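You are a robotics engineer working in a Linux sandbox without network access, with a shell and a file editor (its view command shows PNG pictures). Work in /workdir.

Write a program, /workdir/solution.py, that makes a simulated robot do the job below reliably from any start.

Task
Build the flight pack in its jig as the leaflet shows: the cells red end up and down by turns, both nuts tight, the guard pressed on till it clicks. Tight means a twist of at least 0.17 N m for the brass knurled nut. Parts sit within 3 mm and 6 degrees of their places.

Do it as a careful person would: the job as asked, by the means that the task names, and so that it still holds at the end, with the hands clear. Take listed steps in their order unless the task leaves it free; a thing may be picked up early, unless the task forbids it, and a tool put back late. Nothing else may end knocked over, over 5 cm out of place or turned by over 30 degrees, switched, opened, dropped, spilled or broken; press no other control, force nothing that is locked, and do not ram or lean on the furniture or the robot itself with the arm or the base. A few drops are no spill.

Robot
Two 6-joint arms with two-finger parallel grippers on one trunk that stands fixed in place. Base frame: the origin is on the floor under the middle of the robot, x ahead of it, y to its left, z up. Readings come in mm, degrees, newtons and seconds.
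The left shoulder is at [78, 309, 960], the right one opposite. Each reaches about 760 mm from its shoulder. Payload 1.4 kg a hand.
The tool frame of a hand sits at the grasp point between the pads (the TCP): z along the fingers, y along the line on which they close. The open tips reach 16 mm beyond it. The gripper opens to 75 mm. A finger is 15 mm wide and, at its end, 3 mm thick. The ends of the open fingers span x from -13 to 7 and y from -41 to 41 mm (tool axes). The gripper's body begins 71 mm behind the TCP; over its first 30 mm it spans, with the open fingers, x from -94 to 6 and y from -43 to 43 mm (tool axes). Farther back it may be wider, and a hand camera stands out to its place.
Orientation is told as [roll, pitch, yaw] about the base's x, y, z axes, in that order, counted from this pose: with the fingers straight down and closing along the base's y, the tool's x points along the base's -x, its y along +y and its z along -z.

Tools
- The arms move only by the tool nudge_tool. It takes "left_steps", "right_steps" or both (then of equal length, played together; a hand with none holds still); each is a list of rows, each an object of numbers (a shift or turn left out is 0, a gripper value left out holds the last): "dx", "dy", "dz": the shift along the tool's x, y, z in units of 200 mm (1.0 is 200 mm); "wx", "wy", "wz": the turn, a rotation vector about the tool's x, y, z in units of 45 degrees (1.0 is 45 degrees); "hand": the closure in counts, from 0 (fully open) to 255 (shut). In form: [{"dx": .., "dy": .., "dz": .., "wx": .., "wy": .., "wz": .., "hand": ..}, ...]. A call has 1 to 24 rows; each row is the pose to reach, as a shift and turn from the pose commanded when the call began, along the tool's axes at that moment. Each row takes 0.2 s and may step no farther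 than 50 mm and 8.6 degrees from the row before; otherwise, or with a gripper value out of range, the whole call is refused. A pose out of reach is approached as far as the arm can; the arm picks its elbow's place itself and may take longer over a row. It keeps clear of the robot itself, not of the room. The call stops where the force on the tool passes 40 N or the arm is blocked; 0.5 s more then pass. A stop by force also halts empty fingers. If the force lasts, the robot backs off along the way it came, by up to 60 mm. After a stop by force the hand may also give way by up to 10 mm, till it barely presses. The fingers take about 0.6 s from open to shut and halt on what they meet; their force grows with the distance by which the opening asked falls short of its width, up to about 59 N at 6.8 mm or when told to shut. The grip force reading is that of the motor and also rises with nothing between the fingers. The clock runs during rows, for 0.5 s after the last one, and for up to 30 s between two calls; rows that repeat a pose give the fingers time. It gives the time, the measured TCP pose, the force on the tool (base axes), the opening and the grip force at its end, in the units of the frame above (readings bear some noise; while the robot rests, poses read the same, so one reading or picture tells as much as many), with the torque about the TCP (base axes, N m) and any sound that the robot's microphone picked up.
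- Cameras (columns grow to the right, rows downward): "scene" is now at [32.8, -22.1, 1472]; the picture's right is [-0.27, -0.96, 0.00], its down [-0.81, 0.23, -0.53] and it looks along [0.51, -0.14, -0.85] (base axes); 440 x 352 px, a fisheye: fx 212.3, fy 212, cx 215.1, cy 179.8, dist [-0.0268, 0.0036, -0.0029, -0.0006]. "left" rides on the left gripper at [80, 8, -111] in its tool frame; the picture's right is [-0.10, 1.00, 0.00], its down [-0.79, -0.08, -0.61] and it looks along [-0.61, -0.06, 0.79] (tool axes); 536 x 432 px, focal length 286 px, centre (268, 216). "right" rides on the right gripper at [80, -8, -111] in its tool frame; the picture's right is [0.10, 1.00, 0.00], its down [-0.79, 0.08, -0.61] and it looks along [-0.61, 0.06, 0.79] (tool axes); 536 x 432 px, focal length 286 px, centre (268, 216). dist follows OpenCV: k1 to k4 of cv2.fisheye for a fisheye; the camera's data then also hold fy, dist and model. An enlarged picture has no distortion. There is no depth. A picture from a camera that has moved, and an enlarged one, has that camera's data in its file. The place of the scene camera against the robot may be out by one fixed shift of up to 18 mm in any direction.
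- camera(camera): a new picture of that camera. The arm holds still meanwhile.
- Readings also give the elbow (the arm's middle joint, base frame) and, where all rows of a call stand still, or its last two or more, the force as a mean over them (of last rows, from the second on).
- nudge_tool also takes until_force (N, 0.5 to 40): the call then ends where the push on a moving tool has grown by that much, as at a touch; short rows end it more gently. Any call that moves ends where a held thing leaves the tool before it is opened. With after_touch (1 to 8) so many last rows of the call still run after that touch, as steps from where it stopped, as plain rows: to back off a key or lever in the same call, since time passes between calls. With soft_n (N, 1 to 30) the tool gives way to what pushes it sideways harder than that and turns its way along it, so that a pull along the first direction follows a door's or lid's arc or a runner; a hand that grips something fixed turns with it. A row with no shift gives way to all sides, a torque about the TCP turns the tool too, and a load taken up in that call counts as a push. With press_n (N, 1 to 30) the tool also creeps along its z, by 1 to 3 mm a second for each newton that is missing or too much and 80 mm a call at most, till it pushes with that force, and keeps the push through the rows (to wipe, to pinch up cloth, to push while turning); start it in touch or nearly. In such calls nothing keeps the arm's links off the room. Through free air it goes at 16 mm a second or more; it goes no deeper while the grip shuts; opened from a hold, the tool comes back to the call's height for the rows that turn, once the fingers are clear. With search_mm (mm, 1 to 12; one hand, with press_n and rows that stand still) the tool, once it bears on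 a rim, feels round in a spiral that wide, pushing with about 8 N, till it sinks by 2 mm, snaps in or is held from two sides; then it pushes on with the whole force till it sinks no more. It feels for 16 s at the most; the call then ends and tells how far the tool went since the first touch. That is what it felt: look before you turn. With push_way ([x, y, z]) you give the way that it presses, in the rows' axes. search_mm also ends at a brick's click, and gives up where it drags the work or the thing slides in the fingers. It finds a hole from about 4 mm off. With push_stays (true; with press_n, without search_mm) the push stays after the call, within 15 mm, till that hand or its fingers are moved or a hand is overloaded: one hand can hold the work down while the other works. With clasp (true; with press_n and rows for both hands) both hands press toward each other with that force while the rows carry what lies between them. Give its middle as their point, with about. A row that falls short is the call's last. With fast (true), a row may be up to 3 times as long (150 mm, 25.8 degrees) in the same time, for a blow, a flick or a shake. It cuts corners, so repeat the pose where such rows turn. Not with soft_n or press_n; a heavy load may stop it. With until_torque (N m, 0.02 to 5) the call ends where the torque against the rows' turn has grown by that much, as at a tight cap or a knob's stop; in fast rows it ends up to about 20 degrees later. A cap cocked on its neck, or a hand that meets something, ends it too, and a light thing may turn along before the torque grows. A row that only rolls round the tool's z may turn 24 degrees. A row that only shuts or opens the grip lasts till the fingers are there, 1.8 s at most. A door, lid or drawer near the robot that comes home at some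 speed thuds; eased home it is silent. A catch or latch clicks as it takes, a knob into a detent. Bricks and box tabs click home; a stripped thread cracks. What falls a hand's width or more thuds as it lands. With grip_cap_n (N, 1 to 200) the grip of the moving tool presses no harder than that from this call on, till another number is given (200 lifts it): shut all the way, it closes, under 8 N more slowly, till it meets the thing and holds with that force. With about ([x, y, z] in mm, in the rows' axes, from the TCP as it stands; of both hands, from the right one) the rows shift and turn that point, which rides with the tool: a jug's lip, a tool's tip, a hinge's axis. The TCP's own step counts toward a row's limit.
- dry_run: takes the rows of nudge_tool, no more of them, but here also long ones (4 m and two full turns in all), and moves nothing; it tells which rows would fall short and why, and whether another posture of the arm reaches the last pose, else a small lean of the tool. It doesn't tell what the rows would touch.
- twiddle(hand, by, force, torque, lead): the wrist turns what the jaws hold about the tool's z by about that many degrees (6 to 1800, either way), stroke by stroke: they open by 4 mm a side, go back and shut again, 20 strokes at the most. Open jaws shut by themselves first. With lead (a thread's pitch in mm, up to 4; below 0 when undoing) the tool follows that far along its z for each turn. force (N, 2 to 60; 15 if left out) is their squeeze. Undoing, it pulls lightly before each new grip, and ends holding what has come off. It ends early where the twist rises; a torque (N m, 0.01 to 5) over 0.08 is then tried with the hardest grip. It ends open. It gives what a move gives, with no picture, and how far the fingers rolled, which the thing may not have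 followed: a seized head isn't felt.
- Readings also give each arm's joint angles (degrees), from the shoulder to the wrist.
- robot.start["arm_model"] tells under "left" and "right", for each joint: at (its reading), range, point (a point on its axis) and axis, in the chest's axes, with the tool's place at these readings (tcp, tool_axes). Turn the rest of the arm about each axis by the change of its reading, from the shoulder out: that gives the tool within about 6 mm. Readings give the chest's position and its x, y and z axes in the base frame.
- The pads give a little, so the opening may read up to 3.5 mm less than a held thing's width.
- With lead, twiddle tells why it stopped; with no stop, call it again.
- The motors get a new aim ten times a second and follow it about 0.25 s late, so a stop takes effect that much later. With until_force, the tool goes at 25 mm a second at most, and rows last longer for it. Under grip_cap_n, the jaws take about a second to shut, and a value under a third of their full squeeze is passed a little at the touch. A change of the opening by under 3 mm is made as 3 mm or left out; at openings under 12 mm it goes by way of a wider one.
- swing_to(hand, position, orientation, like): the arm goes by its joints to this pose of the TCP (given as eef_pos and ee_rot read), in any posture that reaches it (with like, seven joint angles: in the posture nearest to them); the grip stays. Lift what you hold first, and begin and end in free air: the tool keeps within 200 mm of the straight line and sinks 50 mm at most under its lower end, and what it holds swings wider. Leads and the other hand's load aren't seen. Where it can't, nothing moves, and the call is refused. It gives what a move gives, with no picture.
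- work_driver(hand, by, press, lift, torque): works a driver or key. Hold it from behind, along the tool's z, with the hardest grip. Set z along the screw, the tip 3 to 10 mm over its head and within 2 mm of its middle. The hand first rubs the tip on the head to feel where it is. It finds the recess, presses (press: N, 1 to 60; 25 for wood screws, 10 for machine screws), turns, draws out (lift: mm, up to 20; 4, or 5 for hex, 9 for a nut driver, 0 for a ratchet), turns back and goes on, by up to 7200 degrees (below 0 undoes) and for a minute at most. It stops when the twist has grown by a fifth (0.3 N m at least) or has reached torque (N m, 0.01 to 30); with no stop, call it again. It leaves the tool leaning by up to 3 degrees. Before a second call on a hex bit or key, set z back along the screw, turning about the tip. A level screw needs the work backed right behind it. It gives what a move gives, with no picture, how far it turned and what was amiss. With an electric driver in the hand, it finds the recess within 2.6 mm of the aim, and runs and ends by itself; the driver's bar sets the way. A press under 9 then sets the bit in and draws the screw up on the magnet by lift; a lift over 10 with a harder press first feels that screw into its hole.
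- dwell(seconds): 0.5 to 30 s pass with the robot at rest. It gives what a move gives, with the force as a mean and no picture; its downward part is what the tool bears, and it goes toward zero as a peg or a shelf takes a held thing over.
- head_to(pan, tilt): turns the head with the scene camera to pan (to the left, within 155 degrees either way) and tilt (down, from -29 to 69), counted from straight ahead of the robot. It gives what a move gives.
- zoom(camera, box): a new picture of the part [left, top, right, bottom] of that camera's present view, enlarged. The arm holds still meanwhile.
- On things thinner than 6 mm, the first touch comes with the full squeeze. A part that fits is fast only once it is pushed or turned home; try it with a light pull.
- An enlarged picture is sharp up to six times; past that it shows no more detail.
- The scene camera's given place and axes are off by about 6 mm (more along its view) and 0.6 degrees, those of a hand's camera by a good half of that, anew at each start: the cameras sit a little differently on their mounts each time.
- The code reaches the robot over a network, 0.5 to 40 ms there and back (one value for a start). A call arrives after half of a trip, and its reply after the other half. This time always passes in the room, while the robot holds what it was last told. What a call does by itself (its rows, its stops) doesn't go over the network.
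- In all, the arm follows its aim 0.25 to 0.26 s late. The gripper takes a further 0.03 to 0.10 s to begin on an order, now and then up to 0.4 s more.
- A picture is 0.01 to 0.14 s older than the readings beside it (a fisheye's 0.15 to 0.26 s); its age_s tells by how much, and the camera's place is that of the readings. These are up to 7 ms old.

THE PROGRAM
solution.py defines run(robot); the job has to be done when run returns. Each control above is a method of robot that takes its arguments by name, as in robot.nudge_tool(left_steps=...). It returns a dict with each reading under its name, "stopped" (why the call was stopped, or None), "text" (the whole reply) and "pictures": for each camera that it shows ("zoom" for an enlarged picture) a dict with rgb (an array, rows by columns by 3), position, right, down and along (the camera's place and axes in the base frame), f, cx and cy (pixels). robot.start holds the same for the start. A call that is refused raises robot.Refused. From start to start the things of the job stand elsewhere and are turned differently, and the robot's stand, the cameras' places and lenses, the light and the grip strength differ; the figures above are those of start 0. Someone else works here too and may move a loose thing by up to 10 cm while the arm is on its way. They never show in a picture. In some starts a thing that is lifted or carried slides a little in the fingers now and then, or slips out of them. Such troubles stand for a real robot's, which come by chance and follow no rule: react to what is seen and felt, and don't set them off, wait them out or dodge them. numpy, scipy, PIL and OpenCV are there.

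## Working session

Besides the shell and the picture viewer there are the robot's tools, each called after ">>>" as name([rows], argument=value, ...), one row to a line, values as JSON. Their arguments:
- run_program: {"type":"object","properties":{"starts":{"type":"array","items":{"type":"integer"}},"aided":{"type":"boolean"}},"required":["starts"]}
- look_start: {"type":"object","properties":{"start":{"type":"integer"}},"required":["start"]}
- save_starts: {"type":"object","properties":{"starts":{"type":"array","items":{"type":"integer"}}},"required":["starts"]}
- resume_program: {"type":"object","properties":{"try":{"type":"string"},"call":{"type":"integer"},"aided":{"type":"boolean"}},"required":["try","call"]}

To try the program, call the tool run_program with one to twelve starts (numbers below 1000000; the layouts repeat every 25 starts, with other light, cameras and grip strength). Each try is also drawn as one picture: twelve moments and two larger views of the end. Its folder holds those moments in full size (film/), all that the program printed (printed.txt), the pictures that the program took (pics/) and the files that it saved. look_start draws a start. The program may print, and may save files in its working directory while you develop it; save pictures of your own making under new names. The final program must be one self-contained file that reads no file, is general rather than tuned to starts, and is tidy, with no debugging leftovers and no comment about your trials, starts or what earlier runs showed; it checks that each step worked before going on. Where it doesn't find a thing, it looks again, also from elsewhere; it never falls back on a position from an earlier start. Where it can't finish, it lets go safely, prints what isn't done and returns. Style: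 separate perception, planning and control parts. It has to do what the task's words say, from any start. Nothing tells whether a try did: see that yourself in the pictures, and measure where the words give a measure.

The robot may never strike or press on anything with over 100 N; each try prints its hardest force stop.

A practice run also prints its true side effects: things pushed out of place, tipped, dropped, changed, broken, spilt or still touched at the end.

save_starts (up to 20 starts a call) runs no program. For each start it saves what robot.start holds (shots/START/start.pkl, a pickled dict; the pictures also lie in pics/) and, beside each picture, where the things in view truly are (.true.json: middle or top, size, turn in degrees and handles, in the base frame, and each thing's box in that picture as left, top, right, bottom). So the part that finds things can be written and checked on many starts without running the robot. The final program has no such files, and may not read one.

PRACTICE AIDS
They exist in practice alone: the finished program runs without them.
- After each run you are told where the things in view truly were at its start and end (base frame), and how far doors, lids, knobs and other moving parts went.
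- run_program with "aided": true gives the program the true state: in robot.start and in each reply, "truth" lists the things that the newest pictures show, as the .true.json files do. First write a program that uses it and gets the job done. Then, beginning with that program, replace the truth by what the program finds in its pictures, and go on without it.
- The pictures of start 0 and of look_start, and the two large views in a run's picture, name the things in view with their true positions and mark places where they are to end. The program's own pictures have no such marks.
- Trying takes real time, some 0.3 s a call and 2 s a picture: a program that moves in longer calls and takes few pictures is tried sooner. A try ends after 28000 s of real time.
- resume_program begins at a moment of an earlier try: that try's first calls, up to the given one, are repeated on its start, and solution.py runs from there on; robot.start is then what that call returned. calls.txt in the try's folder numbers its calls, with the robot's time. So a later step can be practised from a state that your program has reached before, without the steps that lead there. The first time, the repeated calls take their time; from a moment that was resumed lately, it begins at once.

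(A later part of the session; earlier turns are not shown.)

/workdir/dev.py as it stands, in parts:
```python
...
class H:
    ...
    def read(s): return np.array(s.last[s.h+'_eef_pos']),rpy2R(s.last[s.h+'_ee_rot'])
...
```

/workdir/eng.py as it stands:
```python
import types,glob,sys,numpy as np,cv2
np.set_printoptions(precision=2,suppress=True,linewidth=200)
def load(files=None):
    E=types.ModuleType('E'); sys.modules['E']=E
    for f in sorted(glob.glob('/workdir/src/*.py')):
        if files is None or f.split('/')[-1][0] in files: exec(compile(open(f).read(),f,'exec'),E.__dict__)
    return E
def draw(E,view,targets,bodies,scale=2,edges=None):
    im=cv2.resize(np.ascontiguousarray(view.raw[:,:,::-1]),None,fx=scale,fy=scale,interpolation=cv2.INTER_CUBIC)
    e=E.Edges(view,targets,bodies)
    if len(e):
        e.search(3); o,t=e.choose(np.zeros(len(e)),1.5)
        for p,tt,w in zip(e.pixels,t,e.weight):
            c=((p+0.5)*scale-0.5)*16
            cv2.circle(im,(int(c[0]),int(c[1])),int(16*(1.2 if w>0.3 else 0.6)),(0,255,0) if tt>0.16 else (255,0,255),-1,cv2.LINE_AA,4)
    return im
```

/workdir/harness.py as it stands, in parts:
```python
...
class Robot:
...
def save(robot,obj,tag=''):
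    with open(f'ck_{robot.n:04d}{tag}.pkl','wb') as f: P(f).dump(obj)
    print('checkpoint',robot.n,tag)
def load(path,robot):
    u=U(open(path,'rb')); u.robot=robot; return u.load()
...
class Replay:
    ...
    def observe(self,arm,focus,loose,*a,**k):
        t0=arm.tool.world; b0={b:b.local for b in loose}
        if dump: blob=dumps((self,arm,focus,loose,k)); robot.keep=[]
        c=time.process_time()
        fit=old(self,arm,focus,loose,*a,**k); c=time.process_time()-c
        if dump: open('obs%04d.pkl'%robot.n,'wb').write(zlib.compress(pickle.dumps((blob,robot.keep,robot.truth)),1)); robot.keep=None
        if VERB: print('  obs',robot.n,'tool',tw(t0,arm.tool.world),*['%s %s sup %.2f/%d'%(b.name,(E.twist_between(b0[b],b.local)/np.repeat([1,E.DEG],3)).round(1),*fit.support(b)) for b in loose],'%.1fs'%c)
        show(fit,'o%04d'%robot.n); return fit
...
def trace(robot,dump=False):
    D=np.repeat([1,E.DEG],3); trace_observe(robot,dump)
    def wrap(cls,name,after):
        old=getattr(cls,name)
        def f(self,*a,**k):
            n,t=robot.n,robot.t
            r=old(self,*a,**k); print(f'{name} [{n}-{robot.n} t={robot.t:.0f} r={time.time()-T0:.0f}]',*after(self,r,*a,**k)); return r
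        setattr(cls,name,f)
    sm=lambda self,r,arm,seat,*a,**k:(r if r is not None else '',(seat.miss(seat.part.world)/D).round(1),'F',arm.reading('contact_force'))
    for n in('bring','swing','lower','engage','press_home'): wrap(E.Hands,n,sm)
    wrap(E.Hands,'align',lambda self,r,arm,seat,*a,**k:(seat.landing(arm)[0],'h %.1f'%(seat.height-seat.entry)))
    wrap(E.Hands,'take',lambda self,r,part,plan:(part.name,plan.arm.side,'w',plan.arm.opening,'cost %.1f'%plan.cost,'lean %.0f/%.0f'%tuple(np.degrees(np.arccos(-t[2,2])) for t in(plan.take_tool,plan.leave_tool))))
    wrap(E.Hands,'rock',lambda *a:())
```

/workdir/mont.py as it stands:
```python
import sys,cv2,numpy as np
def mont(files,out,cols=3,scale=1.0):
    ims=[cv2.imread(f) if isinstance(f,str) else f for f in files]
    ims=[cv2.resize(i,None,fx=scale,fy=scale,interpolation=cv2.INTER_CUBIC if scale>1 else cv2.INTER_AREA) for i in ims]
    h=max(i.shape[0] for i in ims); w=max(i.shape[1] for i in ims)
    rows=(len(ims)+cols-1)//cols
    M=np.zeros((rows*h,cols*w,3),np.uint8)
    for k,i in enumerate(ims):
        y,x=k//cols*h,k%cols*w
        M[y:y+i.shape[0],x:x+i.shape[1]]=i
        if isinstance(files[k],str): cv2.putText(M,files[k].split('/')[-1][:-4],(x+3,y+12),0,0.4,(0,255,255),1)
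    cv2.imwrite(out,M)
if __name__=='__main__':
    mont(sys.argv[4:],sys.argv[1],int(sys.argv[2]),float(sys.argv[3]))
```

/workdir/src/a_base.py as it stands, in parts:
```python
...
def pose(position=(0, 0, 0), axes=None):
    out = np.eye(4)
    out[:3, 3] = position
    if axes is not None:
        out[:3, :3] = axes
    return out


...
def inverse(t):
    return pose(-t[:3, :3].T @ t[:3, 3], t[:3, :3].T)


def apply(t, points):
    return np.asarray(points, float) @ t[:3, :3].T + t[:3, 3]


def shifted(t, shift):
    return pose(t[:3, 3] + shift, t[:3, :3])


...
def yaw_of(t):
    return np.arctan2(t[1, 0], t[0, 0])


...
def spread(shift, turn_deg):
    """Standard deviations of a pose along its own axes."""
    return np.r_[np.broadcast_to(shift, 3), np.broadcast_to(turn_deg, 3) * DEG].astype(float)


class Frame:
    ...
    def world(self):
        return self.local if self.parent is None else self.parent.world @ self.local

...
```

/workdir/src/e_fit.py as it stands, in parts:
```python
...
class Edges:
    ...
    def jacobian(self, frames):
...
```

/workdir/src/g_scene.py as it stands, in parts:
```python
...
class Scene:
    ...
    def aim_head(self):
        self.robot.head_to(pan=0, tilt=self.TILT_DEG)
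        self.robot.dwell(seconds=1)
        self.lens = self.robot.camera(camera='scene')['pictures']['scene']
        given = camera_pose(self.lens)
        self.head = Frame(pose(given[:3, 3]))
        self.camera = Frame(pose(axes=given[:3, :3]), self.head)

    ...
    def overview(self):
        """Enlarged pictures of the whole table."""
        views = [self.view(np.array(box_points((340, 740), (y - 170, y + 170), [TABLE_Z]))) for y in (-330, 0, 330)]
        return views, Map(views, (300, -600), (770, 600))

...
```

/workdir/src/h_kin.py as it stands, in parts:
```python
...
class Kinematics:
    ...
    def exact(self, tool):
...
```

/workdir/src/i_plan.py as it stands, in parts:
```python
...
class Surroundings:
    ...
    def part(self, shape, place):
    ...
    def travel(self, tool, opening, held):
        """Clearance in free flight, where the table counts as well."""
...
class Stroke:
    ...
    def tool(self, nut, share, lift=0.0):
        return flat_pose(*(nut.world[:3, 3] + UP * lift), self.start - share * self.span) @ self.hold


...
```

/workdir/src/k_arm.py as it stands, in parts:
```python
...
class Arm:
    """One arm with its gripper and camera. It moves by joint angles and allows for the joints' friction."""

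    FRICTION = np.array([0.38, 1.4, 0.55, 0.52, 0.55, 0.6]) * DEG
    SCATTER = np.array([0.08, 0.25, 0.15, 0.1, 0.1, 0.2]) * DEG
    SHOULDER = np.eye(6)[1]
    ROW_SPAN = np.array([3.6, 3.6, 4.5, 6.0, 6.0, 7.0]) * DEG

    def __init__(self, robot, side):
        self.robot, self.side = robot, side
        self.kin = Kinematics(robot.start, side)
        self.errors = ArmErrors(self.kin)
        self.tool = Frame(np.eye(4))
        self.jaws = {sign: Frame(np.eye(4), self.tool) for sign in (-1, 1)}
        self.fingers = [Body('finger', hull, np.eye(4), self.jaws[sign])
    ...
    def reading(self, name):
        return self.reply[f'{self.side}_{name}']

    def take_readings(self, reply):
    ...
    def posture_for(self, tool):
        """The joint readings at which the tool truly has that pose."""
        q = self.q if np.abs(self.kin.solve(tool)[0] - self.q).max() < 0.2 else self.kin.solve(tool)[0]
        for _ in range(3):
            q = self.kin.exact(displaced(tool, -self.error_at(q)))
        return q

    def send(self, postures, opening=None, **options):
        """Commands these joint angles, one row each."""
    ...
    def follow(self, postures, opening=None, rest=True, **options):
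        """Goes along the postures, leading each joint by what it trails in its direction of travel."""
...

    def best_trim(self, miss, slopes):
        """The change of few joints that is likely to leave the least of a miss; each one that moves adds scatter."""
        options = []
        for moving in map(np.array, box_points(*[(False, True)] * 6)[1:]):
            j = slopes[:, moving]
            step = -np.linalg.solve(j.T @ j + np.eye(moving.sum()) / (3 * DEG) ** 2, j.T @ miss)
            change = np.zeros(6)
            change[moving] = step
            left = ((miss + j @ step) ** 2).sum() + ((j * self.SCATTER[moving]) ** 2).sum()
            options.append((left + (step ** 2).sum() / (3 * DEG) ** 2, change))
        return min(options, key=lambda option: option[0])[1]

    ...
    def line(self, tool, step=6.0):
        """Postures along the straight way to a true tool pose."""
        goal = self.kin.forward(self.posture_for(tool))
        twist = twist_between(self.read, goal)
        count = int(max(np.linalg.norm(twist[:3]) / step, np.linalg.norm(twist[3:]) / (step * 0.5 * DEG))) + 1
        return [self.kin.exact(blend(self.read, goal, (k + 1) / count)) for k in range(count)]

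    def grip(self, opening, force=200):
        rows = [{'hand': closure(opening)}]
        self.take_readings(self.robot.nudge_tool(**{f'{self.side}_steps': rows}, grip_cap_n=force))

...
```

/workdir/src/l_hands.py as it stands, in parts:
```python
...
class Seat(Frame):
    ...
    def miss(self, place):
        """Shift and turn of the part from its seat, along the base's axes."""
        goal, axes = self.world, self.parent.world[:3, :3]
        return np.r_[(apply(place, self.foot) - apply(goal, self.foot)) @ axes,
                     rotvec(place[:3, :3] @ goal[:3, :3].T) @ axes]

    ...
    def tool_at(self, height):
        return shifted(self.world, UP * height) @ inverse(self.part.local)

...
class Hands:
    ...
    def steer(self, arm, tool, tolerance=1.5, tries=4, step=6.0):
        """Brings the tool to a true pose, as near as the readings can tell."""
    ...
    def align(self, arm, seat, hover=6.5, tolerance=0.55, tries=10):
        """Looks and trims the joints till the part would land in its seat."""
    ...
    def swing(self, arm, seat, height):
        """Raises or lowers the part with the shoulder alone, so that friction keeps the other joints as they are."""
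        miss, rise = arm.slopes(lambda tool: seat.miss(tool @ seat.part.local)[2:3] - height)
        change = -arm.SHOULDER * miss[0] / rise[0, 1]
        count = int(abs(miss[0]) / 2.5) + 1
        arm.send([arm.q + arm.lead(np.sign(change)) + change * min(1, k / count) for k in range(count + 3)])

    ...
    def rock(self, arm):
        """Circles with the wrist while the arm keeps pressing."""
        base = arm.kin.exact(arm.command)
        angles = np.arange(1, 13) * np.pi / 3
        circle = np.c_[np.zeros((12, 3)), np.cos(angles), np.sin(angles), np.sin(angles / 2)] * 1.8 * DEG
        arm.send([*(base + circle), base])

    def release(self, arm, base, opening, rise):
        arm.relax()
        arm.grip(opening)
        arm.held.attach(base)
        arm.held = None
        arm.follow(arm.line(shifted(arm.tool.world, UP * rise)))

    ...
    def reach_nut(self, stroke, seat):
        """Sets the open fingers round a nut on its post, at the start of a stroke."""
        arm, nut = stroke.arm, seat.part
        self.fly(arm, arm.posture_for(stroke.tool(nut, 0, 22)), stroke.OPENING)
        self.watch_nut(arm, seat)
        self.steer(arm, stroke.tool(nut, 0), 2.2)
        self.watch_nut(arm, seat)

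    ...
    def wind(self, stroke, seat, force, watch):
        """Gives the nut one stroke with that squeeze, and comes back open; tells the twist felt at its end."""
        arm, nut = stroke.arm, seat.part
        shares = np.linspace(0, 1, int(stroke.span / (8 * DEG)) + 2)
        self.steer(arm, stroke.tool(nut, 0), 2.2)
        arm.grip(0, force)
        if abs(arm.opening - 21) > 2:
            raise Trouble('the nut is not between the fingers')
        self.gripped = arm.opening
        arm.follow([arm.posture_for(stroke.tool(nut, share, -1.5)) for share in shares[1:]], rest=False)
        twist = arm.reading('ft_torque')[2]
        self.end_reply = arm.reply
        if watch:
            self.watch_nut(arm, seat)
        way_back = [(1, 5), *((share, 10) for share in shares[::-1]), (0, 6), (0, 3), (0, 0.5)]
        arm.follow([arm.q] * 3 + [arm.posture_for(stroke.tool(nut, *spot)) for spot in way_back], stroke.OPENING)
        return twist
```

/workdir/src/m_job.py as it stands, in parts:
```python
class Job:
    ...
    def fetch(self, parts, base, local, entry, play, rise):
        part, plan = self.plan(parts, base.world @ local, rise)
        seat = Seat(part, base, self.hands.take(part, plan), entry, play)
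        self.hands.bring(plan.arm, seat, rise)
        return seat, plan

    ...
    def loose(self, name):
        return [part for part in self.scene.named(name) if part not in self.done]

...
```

View /tmp/m.jpg

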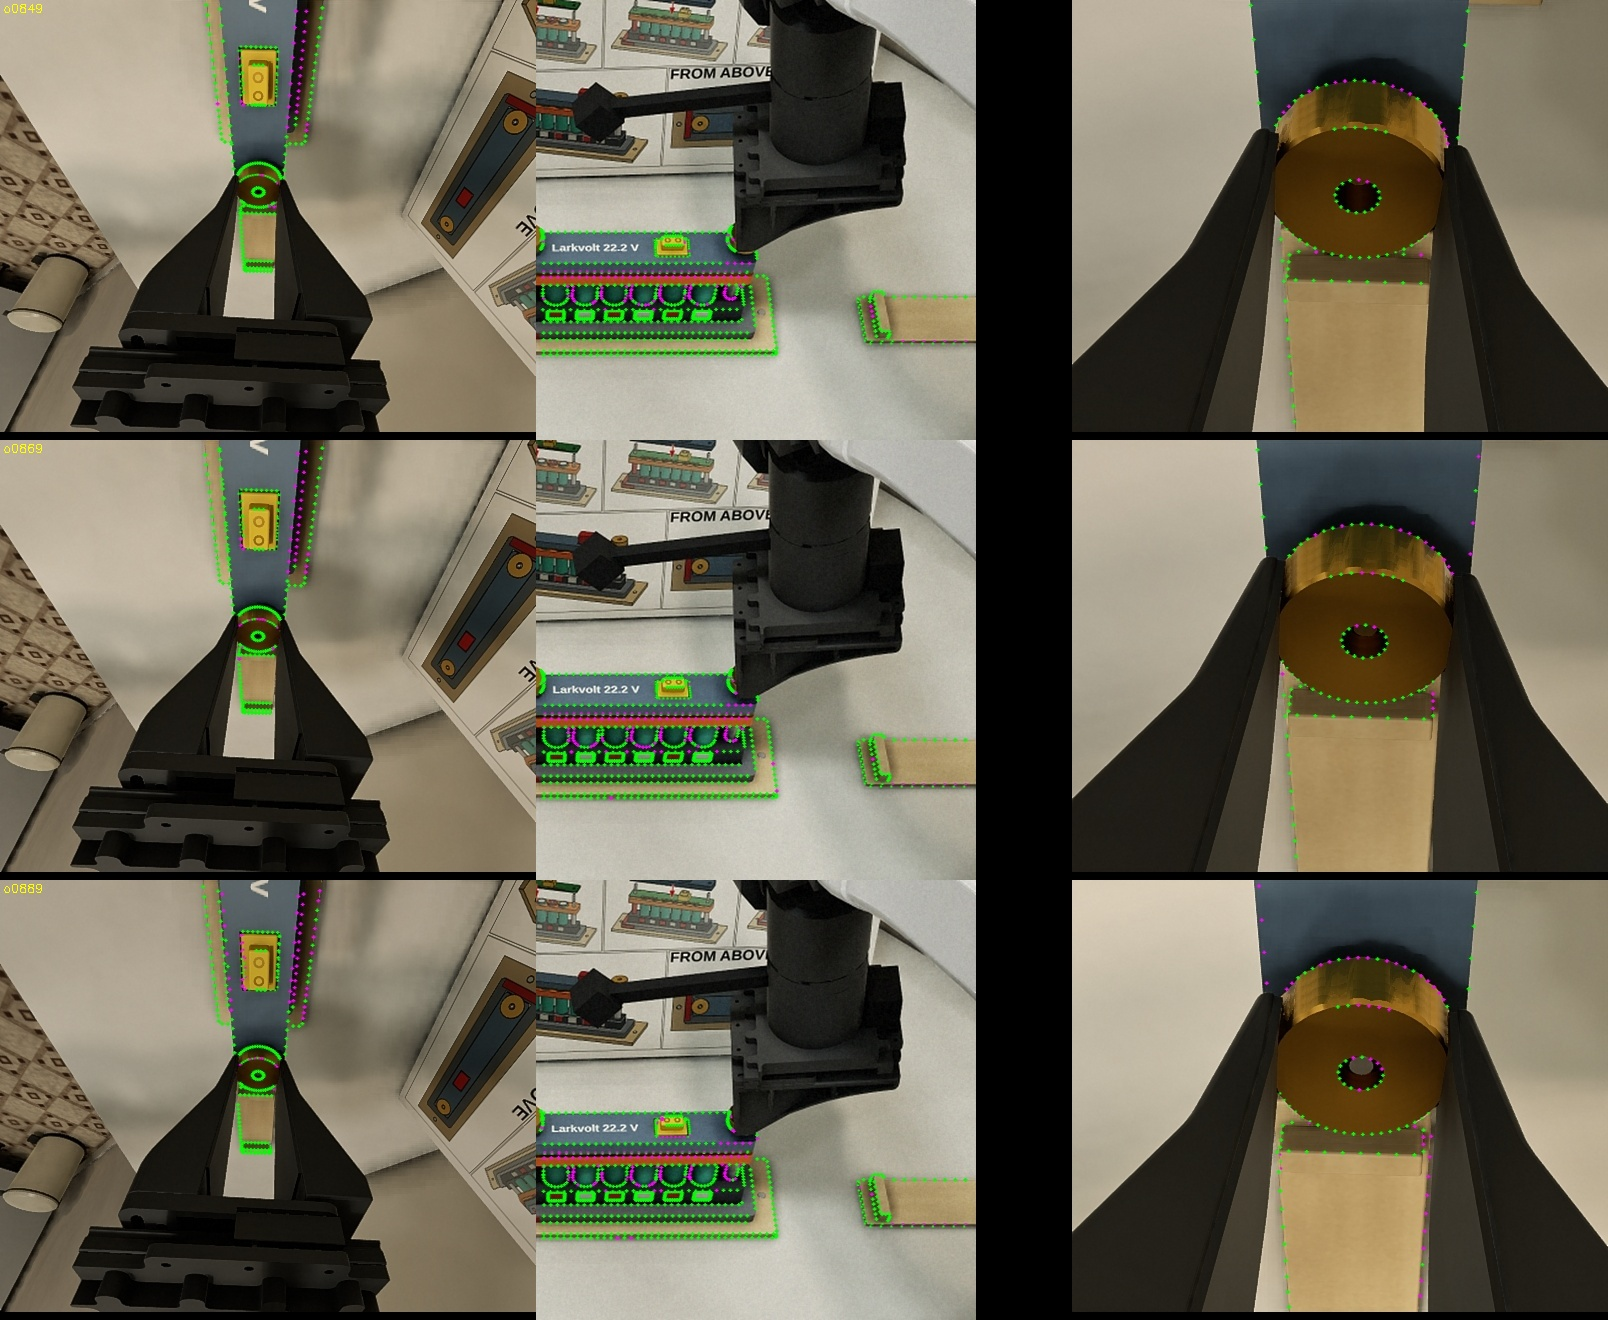

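```bash
cd /workdir; for s in 0 1 2 3 4 5 6 7 8 9; do echo $s $(stat -c %y runs/006_start$s/pics/* | sort | sed -n '1p;$p' | cut -c12-19) $(stat -c %y runs/006_start$s/{survey.pkl,printed.txt,film.png} | cut -c12-19); done; stat -c '%y %n' runs/031_start1/{o0777.jpg,o0825.jpg,o0831.jpg,o0849.jpg,o0869.jpg,o0889.jpg,printed.txt,film.png} | cut -c12-19,36-; stat -c '%y %n' runs/028_start1/{o0778.jpg,o0888.jpg,o0986.jpg,printed.txt,film.png} | cut -c12-19,36-; sed -n 826,910p runs/031_start1/calls.txt | tr '\n' ';'
```

```text
0 00:00:00 00:00:00 06:28:26 06:28:13 00:00:00
1 00:00:00 00:00:00 06:27:39 06:27:24 00:00:00
2 00:00:00 00:00:00 06:27:37 06:27:21 00:00:00
3 00:00:00 00:00:00 06:27:38 06:27:23 00:00:00
4 00:00:00 00:00:00 06:28:29 06:28:15 00:00:00
5 00:00:00 00:00:00 06:28:25 06:28:11 00:00:00
6 00:00:00 00:00:00 06:28:28 06:28:15 00:00:00
7 00:00:00 00:00:00 06:29:08 06:28:56 00:00:00
8 00:00:00 00:00:00 06:27:35 06:27:19 00:00:00
9 00:00:00 00:00:00 06:29:09 06:28:58 00:00:00
10:12:30 runs/031_start1/o0777.jpg
10:14:28 runs/031_start1/o0825.jpg
10:15:01 runs/031_start1/o0831.jpg
10:16:59 runs/031_start1/o0849.jpg
10:19:04 runs/031_start1/o0869.jpg
10:21:17 runs/031_start1/o0889.jpg
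10:23:19 runs/031_start1/printed.txt
00:00:00 runs/031_start1/film.png
09:34:46 runs/028_start1/o0778.jpg
09:39:28 runs/028_start1/o0888.jpg
09:46:13 runs/028_start1/o0986.jpg
09:46:25 runs/028_start1/printed.txt
00:00:00 runs/028_start1/film.png
826 1114.2 s nudge_tool;827 1119.6 s nudge_tool;828 1120.3 s nudge_tool;829 1120.3 s camera;830 1120.3 s zoom;831 1120.6 s zoom;832 1126.5 s nudge_tool;833 1129.8 s nudge_tool;834 1131.5 s nudge_tool;835 1136.9 s nudge_tool;836 1137.6 s nudge_tool;837 1143.0 s nudge_tool;838 1146.3 s nudge_tool;839 1148.5 s nudge_tool;840 1154.1 s nudge_tool;841 1154.8 s nudge_tool;842 1160.2 s nudge_tool;843 1163.5 s nudge_tool;844 1165.3 s nudge_tool;845 1170.7 s nudge_tool;846 1171.3 s nudge_tool;847 1171.4 s camera;848 1171.4 s zoom;849 1171.6 s zoom;850 1177.3 s nudge_tool;851 1180.6 s nudge_tool;852 1182.9 s nudge_tool;853 1184.4 s nudge_tool;854 1186.1 s nudge_tool;855 1191.5 s nudge_tool;856 1192.2 s nudge_tool;857 1197.7 s nudge_tool;858 1201.0 s nudge_tool;859 1202.7 s nudge_tool;860 1208.1 s nudge_tool;861 1208.8 s nudge_tool;862 1214.3 s nudge_tool;863 1217.6 s nudge_tool;864 1219.8 s nudge_tool;865 1225.2 s nudge_tool;866 1225.9 s nudge_tool;867 1225.9 s camera;868 1225.9 s zoom;869 1226.2 s zoom;870 1231.9 s nudge_tool;871 1235.0 s nudge_tool;872 1237.1 s nudge_tool;873 1238.6 s nudge_tool;874 1240.3 s nudge_tool;875 1245.7 s nudge_tool;876 1246.7 s nudge_tool;877 1252.2 s nudge_tool;878 1255.4 s nudge_tool;879 1257.6 s nudge_tool;880 1263.0 s nudge_tool;881 1263.9 s nudge_tool;882 1269.3 s nudge_tool;883 1272.4 s nudge_tool;884 1274.1 s nudge_tool;885 1279.5 s nudge_tool;886 1280.2 s nudge_tool;887 1280.2 s camera;888 1280.2 s zoom;889 1280.5 s zoom;890 1286.3 s nudge_tool;891 1289.8 s nudge_tool;892 1291.9 s nudge_tool;893 1293.6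 s nudge_tool;894 1299.0 s nudge_tool;895 1299.7 s nudge_tool;896 1305.2 s nudge_tool;897 1308.5 s nudge_tool;898 1310.0 s nudge_tool;899 1311.6 s nudge_tool;900 1313.1 s nudge_tool;901 1314.6 s nudge_tool;902 1316.3 s nudge_tool;903 1321.8 s nudge_tool;904 1322.5 s nudge_tool;905 1327.9 s nudge_tool;906 1330.8 s nudge_tool;907 1332.5 s nudge_tool;908 1337.5 s nudge_tool;
```

```bash
cd /workdir
python - <<'EOF'
p='src/k_arm.py'; s=open(p).read()
s=s.replace('''    def best_trim(''','''    def push(self, point, force, rows=5):
        """Commands the joints so far past their places that they push a point straight down with that force."""
        lever = point - self.tool.world[:3, 3]
        wrench = np.r_[-UP, np.cross(lever, -UP)] * force
        goal = self.q + (self.kin.jacobian(self.q).T @ (wrench / np.repeat([1, 1], 3))) / self.STIFFNESS
        start = self.kin.exact(self.command)
        self.send([start + (goal - start) * min(1, (k + 1) / rows) for k in range(rows + 2)])

    def best_trim(''')
s=s.replace('''    SHOULDER = np.eye(6)[1]
''','''    STIFFNESS = np.array([80, 80, 80, 10, 10, 10]) * 1000.0
    SHOULDER = np.eye(6)[1]
''')
s=s.replace("(wrench / np.repeat([1, 1], 3))","wrench")
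open(p,'w').write(s)
EOF
cat > solution.py <<'EOF'
import sys; sys.path.insert(0,'/workdir')
from harness import *
D=np.repeat([1,E.DEG],3)
def run(robot):
    robot=Robot(robot,770); trace(robot,True)
    J,seat1,st1=load('/workdir/runs/026_start1/ck_0770.pkl',robot); H=J.hands
    arm=st1.arm; J.done.append(seat1.part); shell=J.done[0]
    tr=lambda n:[(t['centre'],t['yaw'],t['tilt']) for t in robot.truth if n in t['name']]
    arm.follow(arm.line(E.shifted(arm.tool.world,E.UP*25)))
    try:
        seat,plan=J.fetch(J.loose('guard'),shell,E.pose((26,0,81)),7.4,0.6,26); a=plan.arm; save(robot,(J,seat1,st1,seat,plan))
        def look(tag):
            H.observe(a,seat.focus,{seat.part:E.spread(1,1)},head=True)
            print(tag,(seat.miss(seat.part.world)/D).round(1),'F',a.reading('contact_force'),a.reading('ft_torque'),tr('guard'),tr('board'))
        for k in range(3):
            H.align(a,seat); H.swing(a,seat,seat.entry-6); look('landed')
            if seat.height<6.5: break
            H.rock(a); look('rocked')
            if seat.height<6.5: break
            a.follow(a.line(seat.tool_at(seat.entry+8)))
        for f in (5,9,13,18,24,30):
            a.push(seat.part.centre,f); look(f)
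            if seat.height<0.5: break
        a.push(seat.part.centre,0); H.release(a,shell,plan.leave_opening,30); look('free')
    except E.Trouble as e:
        print('TROUBLE',e); return
    arm=st1.arm; nut=seat1.part; H.reach_nut(st1,seat1); tight=0
    for f in (10,10,10,10,10,10,20,20,30,45,59):
        if tight and f==10: continue
        H.steer(arm,st1.tool(nut,0),2.2); arm.grip(0,f); out=[]
        if abs(arm.opening-21)>2: print('bad grip',arm.opening); break
        try:
            if tight==1:
                arm.follow([arm.posture_for(st1.tool(nut,s,-1.5)) for s in np.linspace(0,1,18)[1:]],until_torque=0.25)
            else:
                for a,b in ((0,.2),(.2,.4),(.4,.6))[:3] if tight else ((0,.5),(.5,1)):
                    arm.follow([arm.posture_for(st1.tool(nut,s,-1.5)) for s in np.linspace(a,b,int((b-a)*17)+2)[1:]],rest=False)
                    out.append((arm.reading('ft_torque')[2],arm.reading('grasp_force'),arm.opening,tr('nut')[0][1]))
        except E.Trouble as e: out.append((arm.reading('ft_torque')[2],'stop'))
        print(f,out,tr('nut'),robot.t)
        if tight or out[-1][0]>0.18 or out[-1][1]=='stop': tight+=1
        at=(E.wrap(st1.start-E.yaw_of(arm.tool.world@E.inverse(st1.hold))-1)+1)/st1.span
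        arm.follow([arm.q]*3+[arm.posture_for(st1.tool(nut,*s)) for s in [(at,5),*((x,10) for x in np.linspace(at,0,int(at*17)+2)),(0,6),(0,3),(0,.5)]],36)
EOF
```

```text
(no output)
```

>>> resume_program(try="026_start1", call=770, aided=true)

```text
start 1: the program ran to its end; ended at 1128 s after 77 calls; force stops 0; side effects: pack board is still touched; pack guard is still touched; picture: runs/032_start1/film.png
truly, at the start (base frame, mm): cell shell middle [388.0, -329.0, 786.0], turned -90.0 degrees; lithium cell middle [478.0, 164.0, 776.0], turned -90.0 degrees; lithium cell middle [478.0, 216.0, 776.0], turned -90.0 degrees; lithium cell middle [534.0, 113.0, 776.0], turned -90.0 degrees; lithium cell middle [534.0, 216.0, 776.0], turned -90.0 degrees; lithium cell middle [478.0, 112.0, 776.0], turned -90.0 degrees; orange spacer frame middle [456.0, -311.0, 745.0], turned -90.0 degrees; green contact board middle [623.0, -288.0, 750.0], turned -31.0 degrees; blue pack cover middle [398.0, -81.0, 745.0], turned -68.0 degrees; brass knurled nut middle [428.0, 72.0, 746.0], turned 86.0 degrees; brass knurled nut middle [413.0, 194.0, 746.0], turned -107.0 degrees; red connector guard middle [446.0, 288.0, 747.0], turned -82.0 degrees
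truly, at the end (base frame, mm): cell shell middle [525.0, -71.0, 792.0], turned -90.0 degrees; lithium cell middle [525.0, -60.0, 782.0], turned -179.0 degrees; lithium cell middle [526.0, -82.0, 782.0], turned -99.0 degrees; lithium cell middle [526.0, -103.0, 782.0], turned -99.0 degrees; lithium cell middle [526.0, -125.0, 782.0], turned -69.0 degrees; lithium cell middle [525.0, -17.0, 782.0], turned -68.0 degrees; lithium cell middle [525.0, -38.0, 782.0], turned -150.0 degrees; orange spacer frame middle [525.0, -71.0, 806.0], turned 90.0 degrees; green contact board middle [525.0, -71.0, 825.0], turned -90.0 degrees; blue pack cover middle [525.0, -71.0, 822.0], turned -90.0 degrees; brass knurled nut middle [525.0, 4.0, 834.0], turned 106.0 degrees; red connector guard middle [525.0, -97.0, 835.0], turned -89.0 degrees; flight pack leaflet middle [730.0, -52.0, 885.0], turned -88.0 degrees
take [771-801 t=1085 r=69] guard left w 20.1 cost 6.7 lean 45/45
bring [801-807 t=1101 r=104]  [ 0.3 -0.5  9.3 -0.1  0.1  0. ] F [-1.8, 0.3, -0.7]
checkpoint 807 
align [807-830 t=1114 r=147] [0.24 0.57 0.   0.02 0.19 0.12] h 6.3
swing [830-831 t=1117 r=154]  [-1.  -0.3  0.7 -0.3  0.9  0.4] F [-1.5, 2.1, 1.3]
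landed [-0.6 -0.5  1.8 -0.1  0.8  0.4] F [-1.5, 2.1, 1.3] [-0.01, 0.01, -0.02] [([524.0, -96.0, 836.0], -89.0, 1)] [([525.0, -71.0, 825.0], -90.0, 0)]
5 [-0.5 -0.5  1.7 -0.2  0.8  0.4] F [-0.9, 1.5, 3.7] [0.0, -0.08, -0.02] [([524.0, -96.0, 836.0], -89.0, 1)] [([525.0, -70.0, 825.0], -90.0, 0)]
9 [-0.7 -0.8  1.6 -0.3  0.8  0.4] F [2.4, -1.5, 9.1] [0.0, -0.07, 0.0] [([524.0, -96.0, 836.0], -89.0, 1)] [([525.0, -70.0, 825.0], -90.0, 0)]
13 [-0.6 -0.6  1.4 -0.2  0.7  0.4] F [-0.2, 0.3, 13.1] [-0.01, -0.11, -0.02] [([525.0, -96.0, 836.0], -89.0, 1)] [([525.0, -71.0, 825.0], -90.0, 0)]
!! 847 nudge_tool stopped in row 7 (left hand): the arm was blocked (hand on something outside); the commanded pose is now the measured one ['heard: snap', 'stops so far: 1', 'stopped in row 7 (left hand): the arm was blocked (hand on something outside); the commanded pose is now the measured one']
TROUBLE stopped in row 7 (left hand): the arm was blocked (hand on something outside); the commanded pose is now the measured one
```

```bash
cd /workdir; ls runs/032_start1/o*jpg | tr '\n' ' '; python mont.py /tmp/m.jpg 1 1 runs/032_start1/o0801.jpg runs/032_start1/o0830.jpg runs/032_start1/o0846.jpg; tail -12 runs/032_start1/calls.txt
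```

```text
runs/032_start1/o0776.jpg runs/032_start1/o0783.jpg runs/032_start1/o0790.jpg runs/032_start1/o0797.jpg runs/032_start1/o0801.jpg runs/032_start1/o0806.jpg runs/032_start1/o0810.jpg runs/032_start1/o0814.jpg runs/032_start1/o0818.jpg runs/032_start1/o0822.jpg runs/032_start1/o0826.jpg runs/032_start1/o0830.jpg runs/032_start1/o0834.jpg runs/032_start1/o0838.jpg runs/032_start1/o0842.jpg runs/032_start1/o0846.jpg 836 1119.4 s camera
837 1119.4 s zoom
838 1119.7 s zoom
839 1122.2 s nudge_tool
840 1122.2 s camera
841 1122.2 s zoom
842 1122.6 s zoom
843 1124.9 s nudge_tool
844 1125.0 s camera
845 1125.0 s zoom
846 1125.3 s zoom
847 1128.3 s nudge_tool
```

View /tmp/m.jpg

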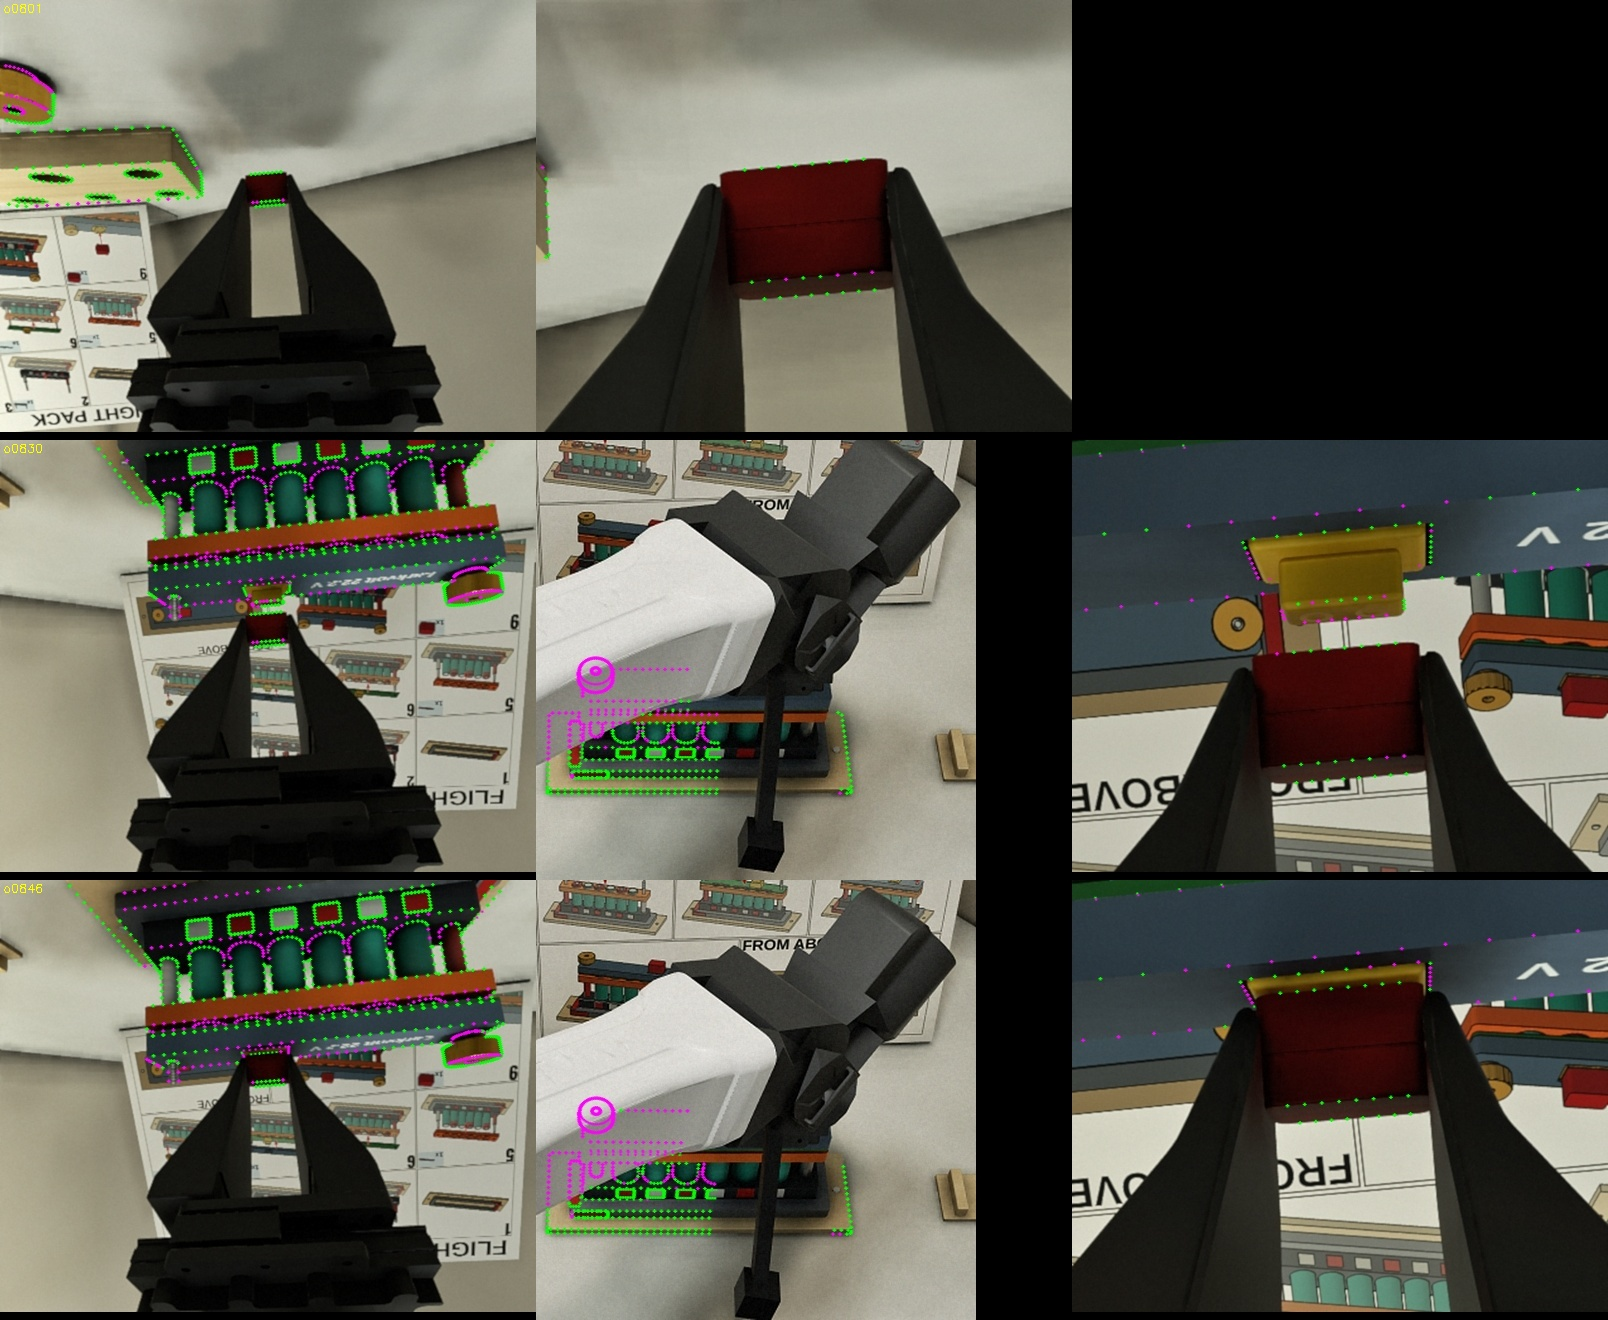

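```bash
cd /workdir
python - <<'EOF'
s=open('solution.py').read()
a=s.index("        for f in (5,9,13"); b=s.index("        a.push(seat.part.centre,0)")
s=s[:a]+'''        for f,rows in ((13,5),(15,2),(16.5,2),(18,2),(10,4),(30,4),(10,4),(24,10)):
            try: a.push(seat.part.centre,f,rows)
            except E.Trouble as e: print({k:v for k,v in a.reply.items() if k.startswith('hea') or k.startswith('stop')})
            look(f)
        r=robot.nudge_tool(**{a.side+'_steps':[{}]*15},press_n=26,push_way=(a.read[:3,:3].T@-E.UP).tolist()); a.take_readings(r); print(r['text'][-400:]); look('press_n')
        r=robot.swing_to(hand=a.side,position=a.reading('eef_pos'),orientation=a.reading('ee_rot'),like=a.reading('joint angles')); a.take_readings(r); a.command=a.read
'''+s[b:]
s=s.replace("trace(robot,True)","trace(robot)")
open('solution.py','w').write(s)
EOF
```

```text
(no output)
```

>>> resume_program(try="026_start1", call=770, aided=true)

```text
start 1: the program ran to its end; ended at 1078 s after 23 calls; force stops 0; side effects: none; picture: runs/033_start1/film.png
truly, at the start (base frame, mm): cell shell middle [388.0, -329.0, 786.0], turned -90.0 degrees; lithium cell middle [478.0, 164.0, 776.0], turned -90.0 degrees; lithium cell middle [478.0, 216.0, 776.0], turned -90.0 degrees; lithium cell middle [534.0, 113.0, 776.0], turned -90.0 degrees; lithium cell middle [534.0, 216.0, 776.0], turned -90.0 degrees; lithium cell middle [478.0, 112.0, 776.0], turned -90.0 degrees; orange spacer frame middle [456.0, -311.0, 745.0], turned -90.0 degrees; green contact board middle [623.0, -288.0, 750.0], turned -31.0 degrees; blue pack cover middle [398.0, -81.0, 745.0], turned -68.0 degrees; brass knurled nut middle [428.0, 72.0, 746.0], turned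 86.0 degrees; brass knurled nut middle [413.0, 194.0, 746.0], turned -107.0 degrees; red connector guard middle [446.0, 288.0, 747.0], turned -82.0 degrees
truly, at the end (base frame, mm): cell shell middle [525.0, -71.0, 792.0], turned -90.0 degrees; orange spacer frame middle [525.0, -71.0, 806.0], turned 90.0 degrees; blue pack cover middle [525.0, -71.0, 822.0], turned -90.0 degrees; brass knurled nut middle [413.0, 194.0, 746.0], turned -107.0 degrees; red connector guard middle [540.0, 262.0, 747.0], turned -82.0 degrees; flight pack leaflet middle [730.0, -52.0, 885.0], turned -88.0 degrees
take [771-792 t=1070 r=45] guard left w 20.1 cost 6.7 lean 45/45
!! 793 nudge_tool stopped in row 15 (left hand): the held thing left the tool; the commanded pose is now the measured one ['heard: thud', 'stopped in row 15 (left hand): the held thing left the tool; the commanded pose is now the measured one']
TROUBLE stopped in row 15 (left hand): the held thing left the tool; the commanded pose is now the measured one
```

```bash
cd /workdir; cut -c1-330 runs/033_start1/printed.txt
```

```text
take [771-792 t=1070 r=45] guard left w 20.1 cost 6.7 lean 45/45
!! 793 nudge_tool stopped in row 15 (left hand): the held thing left the tool; the commanded pose is now the measured one ['heard: thud', 'stopped in row 15 (left hand): the held thing left the tool; the commanded pose is now the measured one']
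TROUBLE stopped in row 15 (left hand): the held thing left the tool; the commanded pose is now the measured one
```

```bash
cd /workdir; ls /tmp/scene*.pkl; cat > /tmp/w.py <<'EOF'
import sys; sys.path.insert(0,'/workdir')
import eng,pickle,numpy as np,glob,json
E=eng.load('abcd')
def truth(s):
    th={}
    for f in glob.glob(f'shots/{s}/pics/*.true.json'):
        for t in json.load(open(f))['things']: th[(t['name'],tuple(t['centre']))]=t
    return list(th.values())
for s in range(20):
    T=truth(s); g=lambda n:[t for t in T if n in t['name']]
    row=' '.join('%s(%d,%d,%d y%d t%d)'%(n[:2],*t['centre'],t['yaw'],t['tilt']) for n in('shell','spacer','board','cover','leaflet') for t in g(n))
    c=np.array([t['centre'] for t in g('lithium')]); row+=' cells%d(%d,%d)'%(len(c),(c[:,0].min()+c[:,0].max())/2,(c[:,1].min()+c[:,1].max())/2)
    if s<10:
        B,walls,leaf,cam=pickle.load(open(f'/tmp/scene{s}.pkl','rb')); j=B[0][1][:3,3]
        row+=' W%s'%[round(-E.apply(E.inverse(w),j)[0]) for w in walls]
    print(s,row)
EOF
python /tmp/w.py
```

```text
/tmp/scene0.pkl
/tmp/scene1.pkl
/tmp/scene2.pkl
/tmp/scene3.pkl
/tmp/scene4.pkl
/tmp/scene5.pkl
/tmp/scene6.pkl
/tmp/scene7.pkl
/tmp/scene8.pkl
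/tmp/scene9.pkl
0 sh(411,-316,786 y96 t0) sp(402,-46,745 y-87 t0) bo(487,-206,750 y141 t0) co(651,-376,745 y93 t0) cells6(541,129) W[380, 375]
1 sh(388,-329,786 y-90 t0) sp(456,-311,745 y-90 t0) bo(623,-288,750 y-31 t0) co(398,-81,745 y-68 t0) cells5(506,164) W[375, 377]
2 sh(438,-232,786 y-96 t0) sp(489,-83,745 y-80 t0) bo(640,-257,760 y-86 t0) co(628,-198,745 y-86 t0) cells6(541,271) W[375, 377]
3 sh(425,-314,786 y-88 t0) sp(491,-242,745 y-92 t0) bo(429,-66,750 y109 t0) co(679,-331,745 y-90 t0) cells6(541,200) W[375, 380]
4 sh(407,2,786 y-111 t0) sp(456,-99,745 y-90 t0) bo(629,-110,750 y97 t0) co(561,-153,745 y-109 t0) cells6(506,376) W[375, 375]
5 sh(425,49,786 y79 t0) sp(452,-350,745 y157 t0) bo(414,-175,750 y-68 t0) co(611,-328,745 y109 t0) cells5(506,235) W[375, 382]
6 sh(394,-183,786 y-94 t0) sp(456,-240,745 y-90 t0) bo(592,-270,760 y-67 t0) co(579,-227,745 y-77 t0) cells6(506,235) W[375, 378]
7 sh(450,-88,786 y-125 t0) sp(493,-216,745 y-90 t0) bo(565,-261,764 y34 t0) co(667,-289,745 y-160 t0) cells6(541,271) W[375, 378]
8 sh(414,-160,786 y-80 t0) sp(457,-19,745 y-90 t0) bo(419,66,758 y147 t6) co(633,-166,745 y23 t0) cells6(506,376) W[378, 375]
9 sh(416,-71,786 y-87 t0) sp(456,-169,745 y-90 t0) bo(624,-196,758 y-43 t11) co(637,-169,745 y-63 t0) cells6(506,306) W[378, 375]
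10 sh(444,-188,786 y-96 t0) sp(491,-204,745 y-90 t0) co(629,-312,745 y-105 t0) cells6(541,271)
11 sh(362,33,786 y-102 t0) sp(420,-134,745 y-90 t0) bo(582,-182,758 y-163 t3) co(617,-143,745 y-57 t0) cells6(470,341)
12 sh(439,-305,786 y-73 t0) sp(404,-75,745 y111 t0) co(583,-411,745 y15 t0) cells6(506,164)
13 sh(445,-193,786 y-86 t0) sp(520,-272,745 y-87 t0) bo(625,-293,758 y0 t3) co(663,-318,745 y56 t0) cells6(541,200)
14 sh(444,-327,786 y-66 t0) sp(468,-144,745 y-65 t0) bo(624,-347,759 y-27 t6) co(607,-278,745 y-100 t0) cells6(541,200)
15 sh(436,-235,786 y-95 t0) sp(502,-188,745 y-91 t0) bo(510,-317,758 y46 t6) co(678,-195,745 y-39 t0) cells6(541,270)
16 sh(377,170,786 y-60 t0) sp(378,-103,745 y134 t0) bo(433,-47,755 y-175 t4) co(597,-164,745 y-33 t0) cells6(470,341)
17 sh(387,-174,786 y-87 t0) sp(420,-134,745 y-90 t0) bo(484,-45,764 y90 t1) co(605,-164,745 y143 t0) le(739,106,885 y-90 t0) cells5(470,341)
18 sh(424,-251,786 y-96 t0) sp(490,-279,745 y-94 t0) co(623,-257,745 y-68 t0) cells4(541,200)
19 sh(403,4,786 y-122 t0) sp(440,-184,745 y-117 t0) bo(477,-119,762 y18 t6) co(606,-280,745 y71 t0) cells6(491,227)
```

```bash
cd /workdir; cp solution.py /tmp/exp_guard.py; cat runs/006_start3/solution.py; cat > solution.py <<'EOF'
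import sys; sys.path.insert(0,'/workdir')
from harness import *
def run(robot):
    robot=Robot(robot); robot.keep=[]
    J=E.Job(robot)
    for arm in J.hands.arms: arm.travel([arm.park_posture]); arm.parked=True
    J.scene.aim_head(); views,_=J.scene.overview()
    pics=[p for r in robot.keep for p in r.get('pictures',{}).values()]
    pickle.dump(pics[-4:],open('survey.pkl','wb')); pickle.dump(robot.truth,open('truth.pkl','wb'))
EOF
```

```text
import numpy as np, pickle
def run(robot):
    out=[]
    robot.swing_to(hand='right',position=[200,-480,980],orientation=[0,0,-45])
    robot.swing_to(hand='left',position=[200,480,980],orientation=[0,0,45])
    robot.head_to(pan=0,tilt=58)
    out.append(robot.camera(camera='scene')['pictures']['scene'])
    for b in ([95,125,195,225],[170,125,270,225],[245,125,345,225]):
        out.append(robot.zoom(camera='scene',box=b)['pictures']['zoom'])
    pickle.dump(out,open('survey.pkl','wb'))
```

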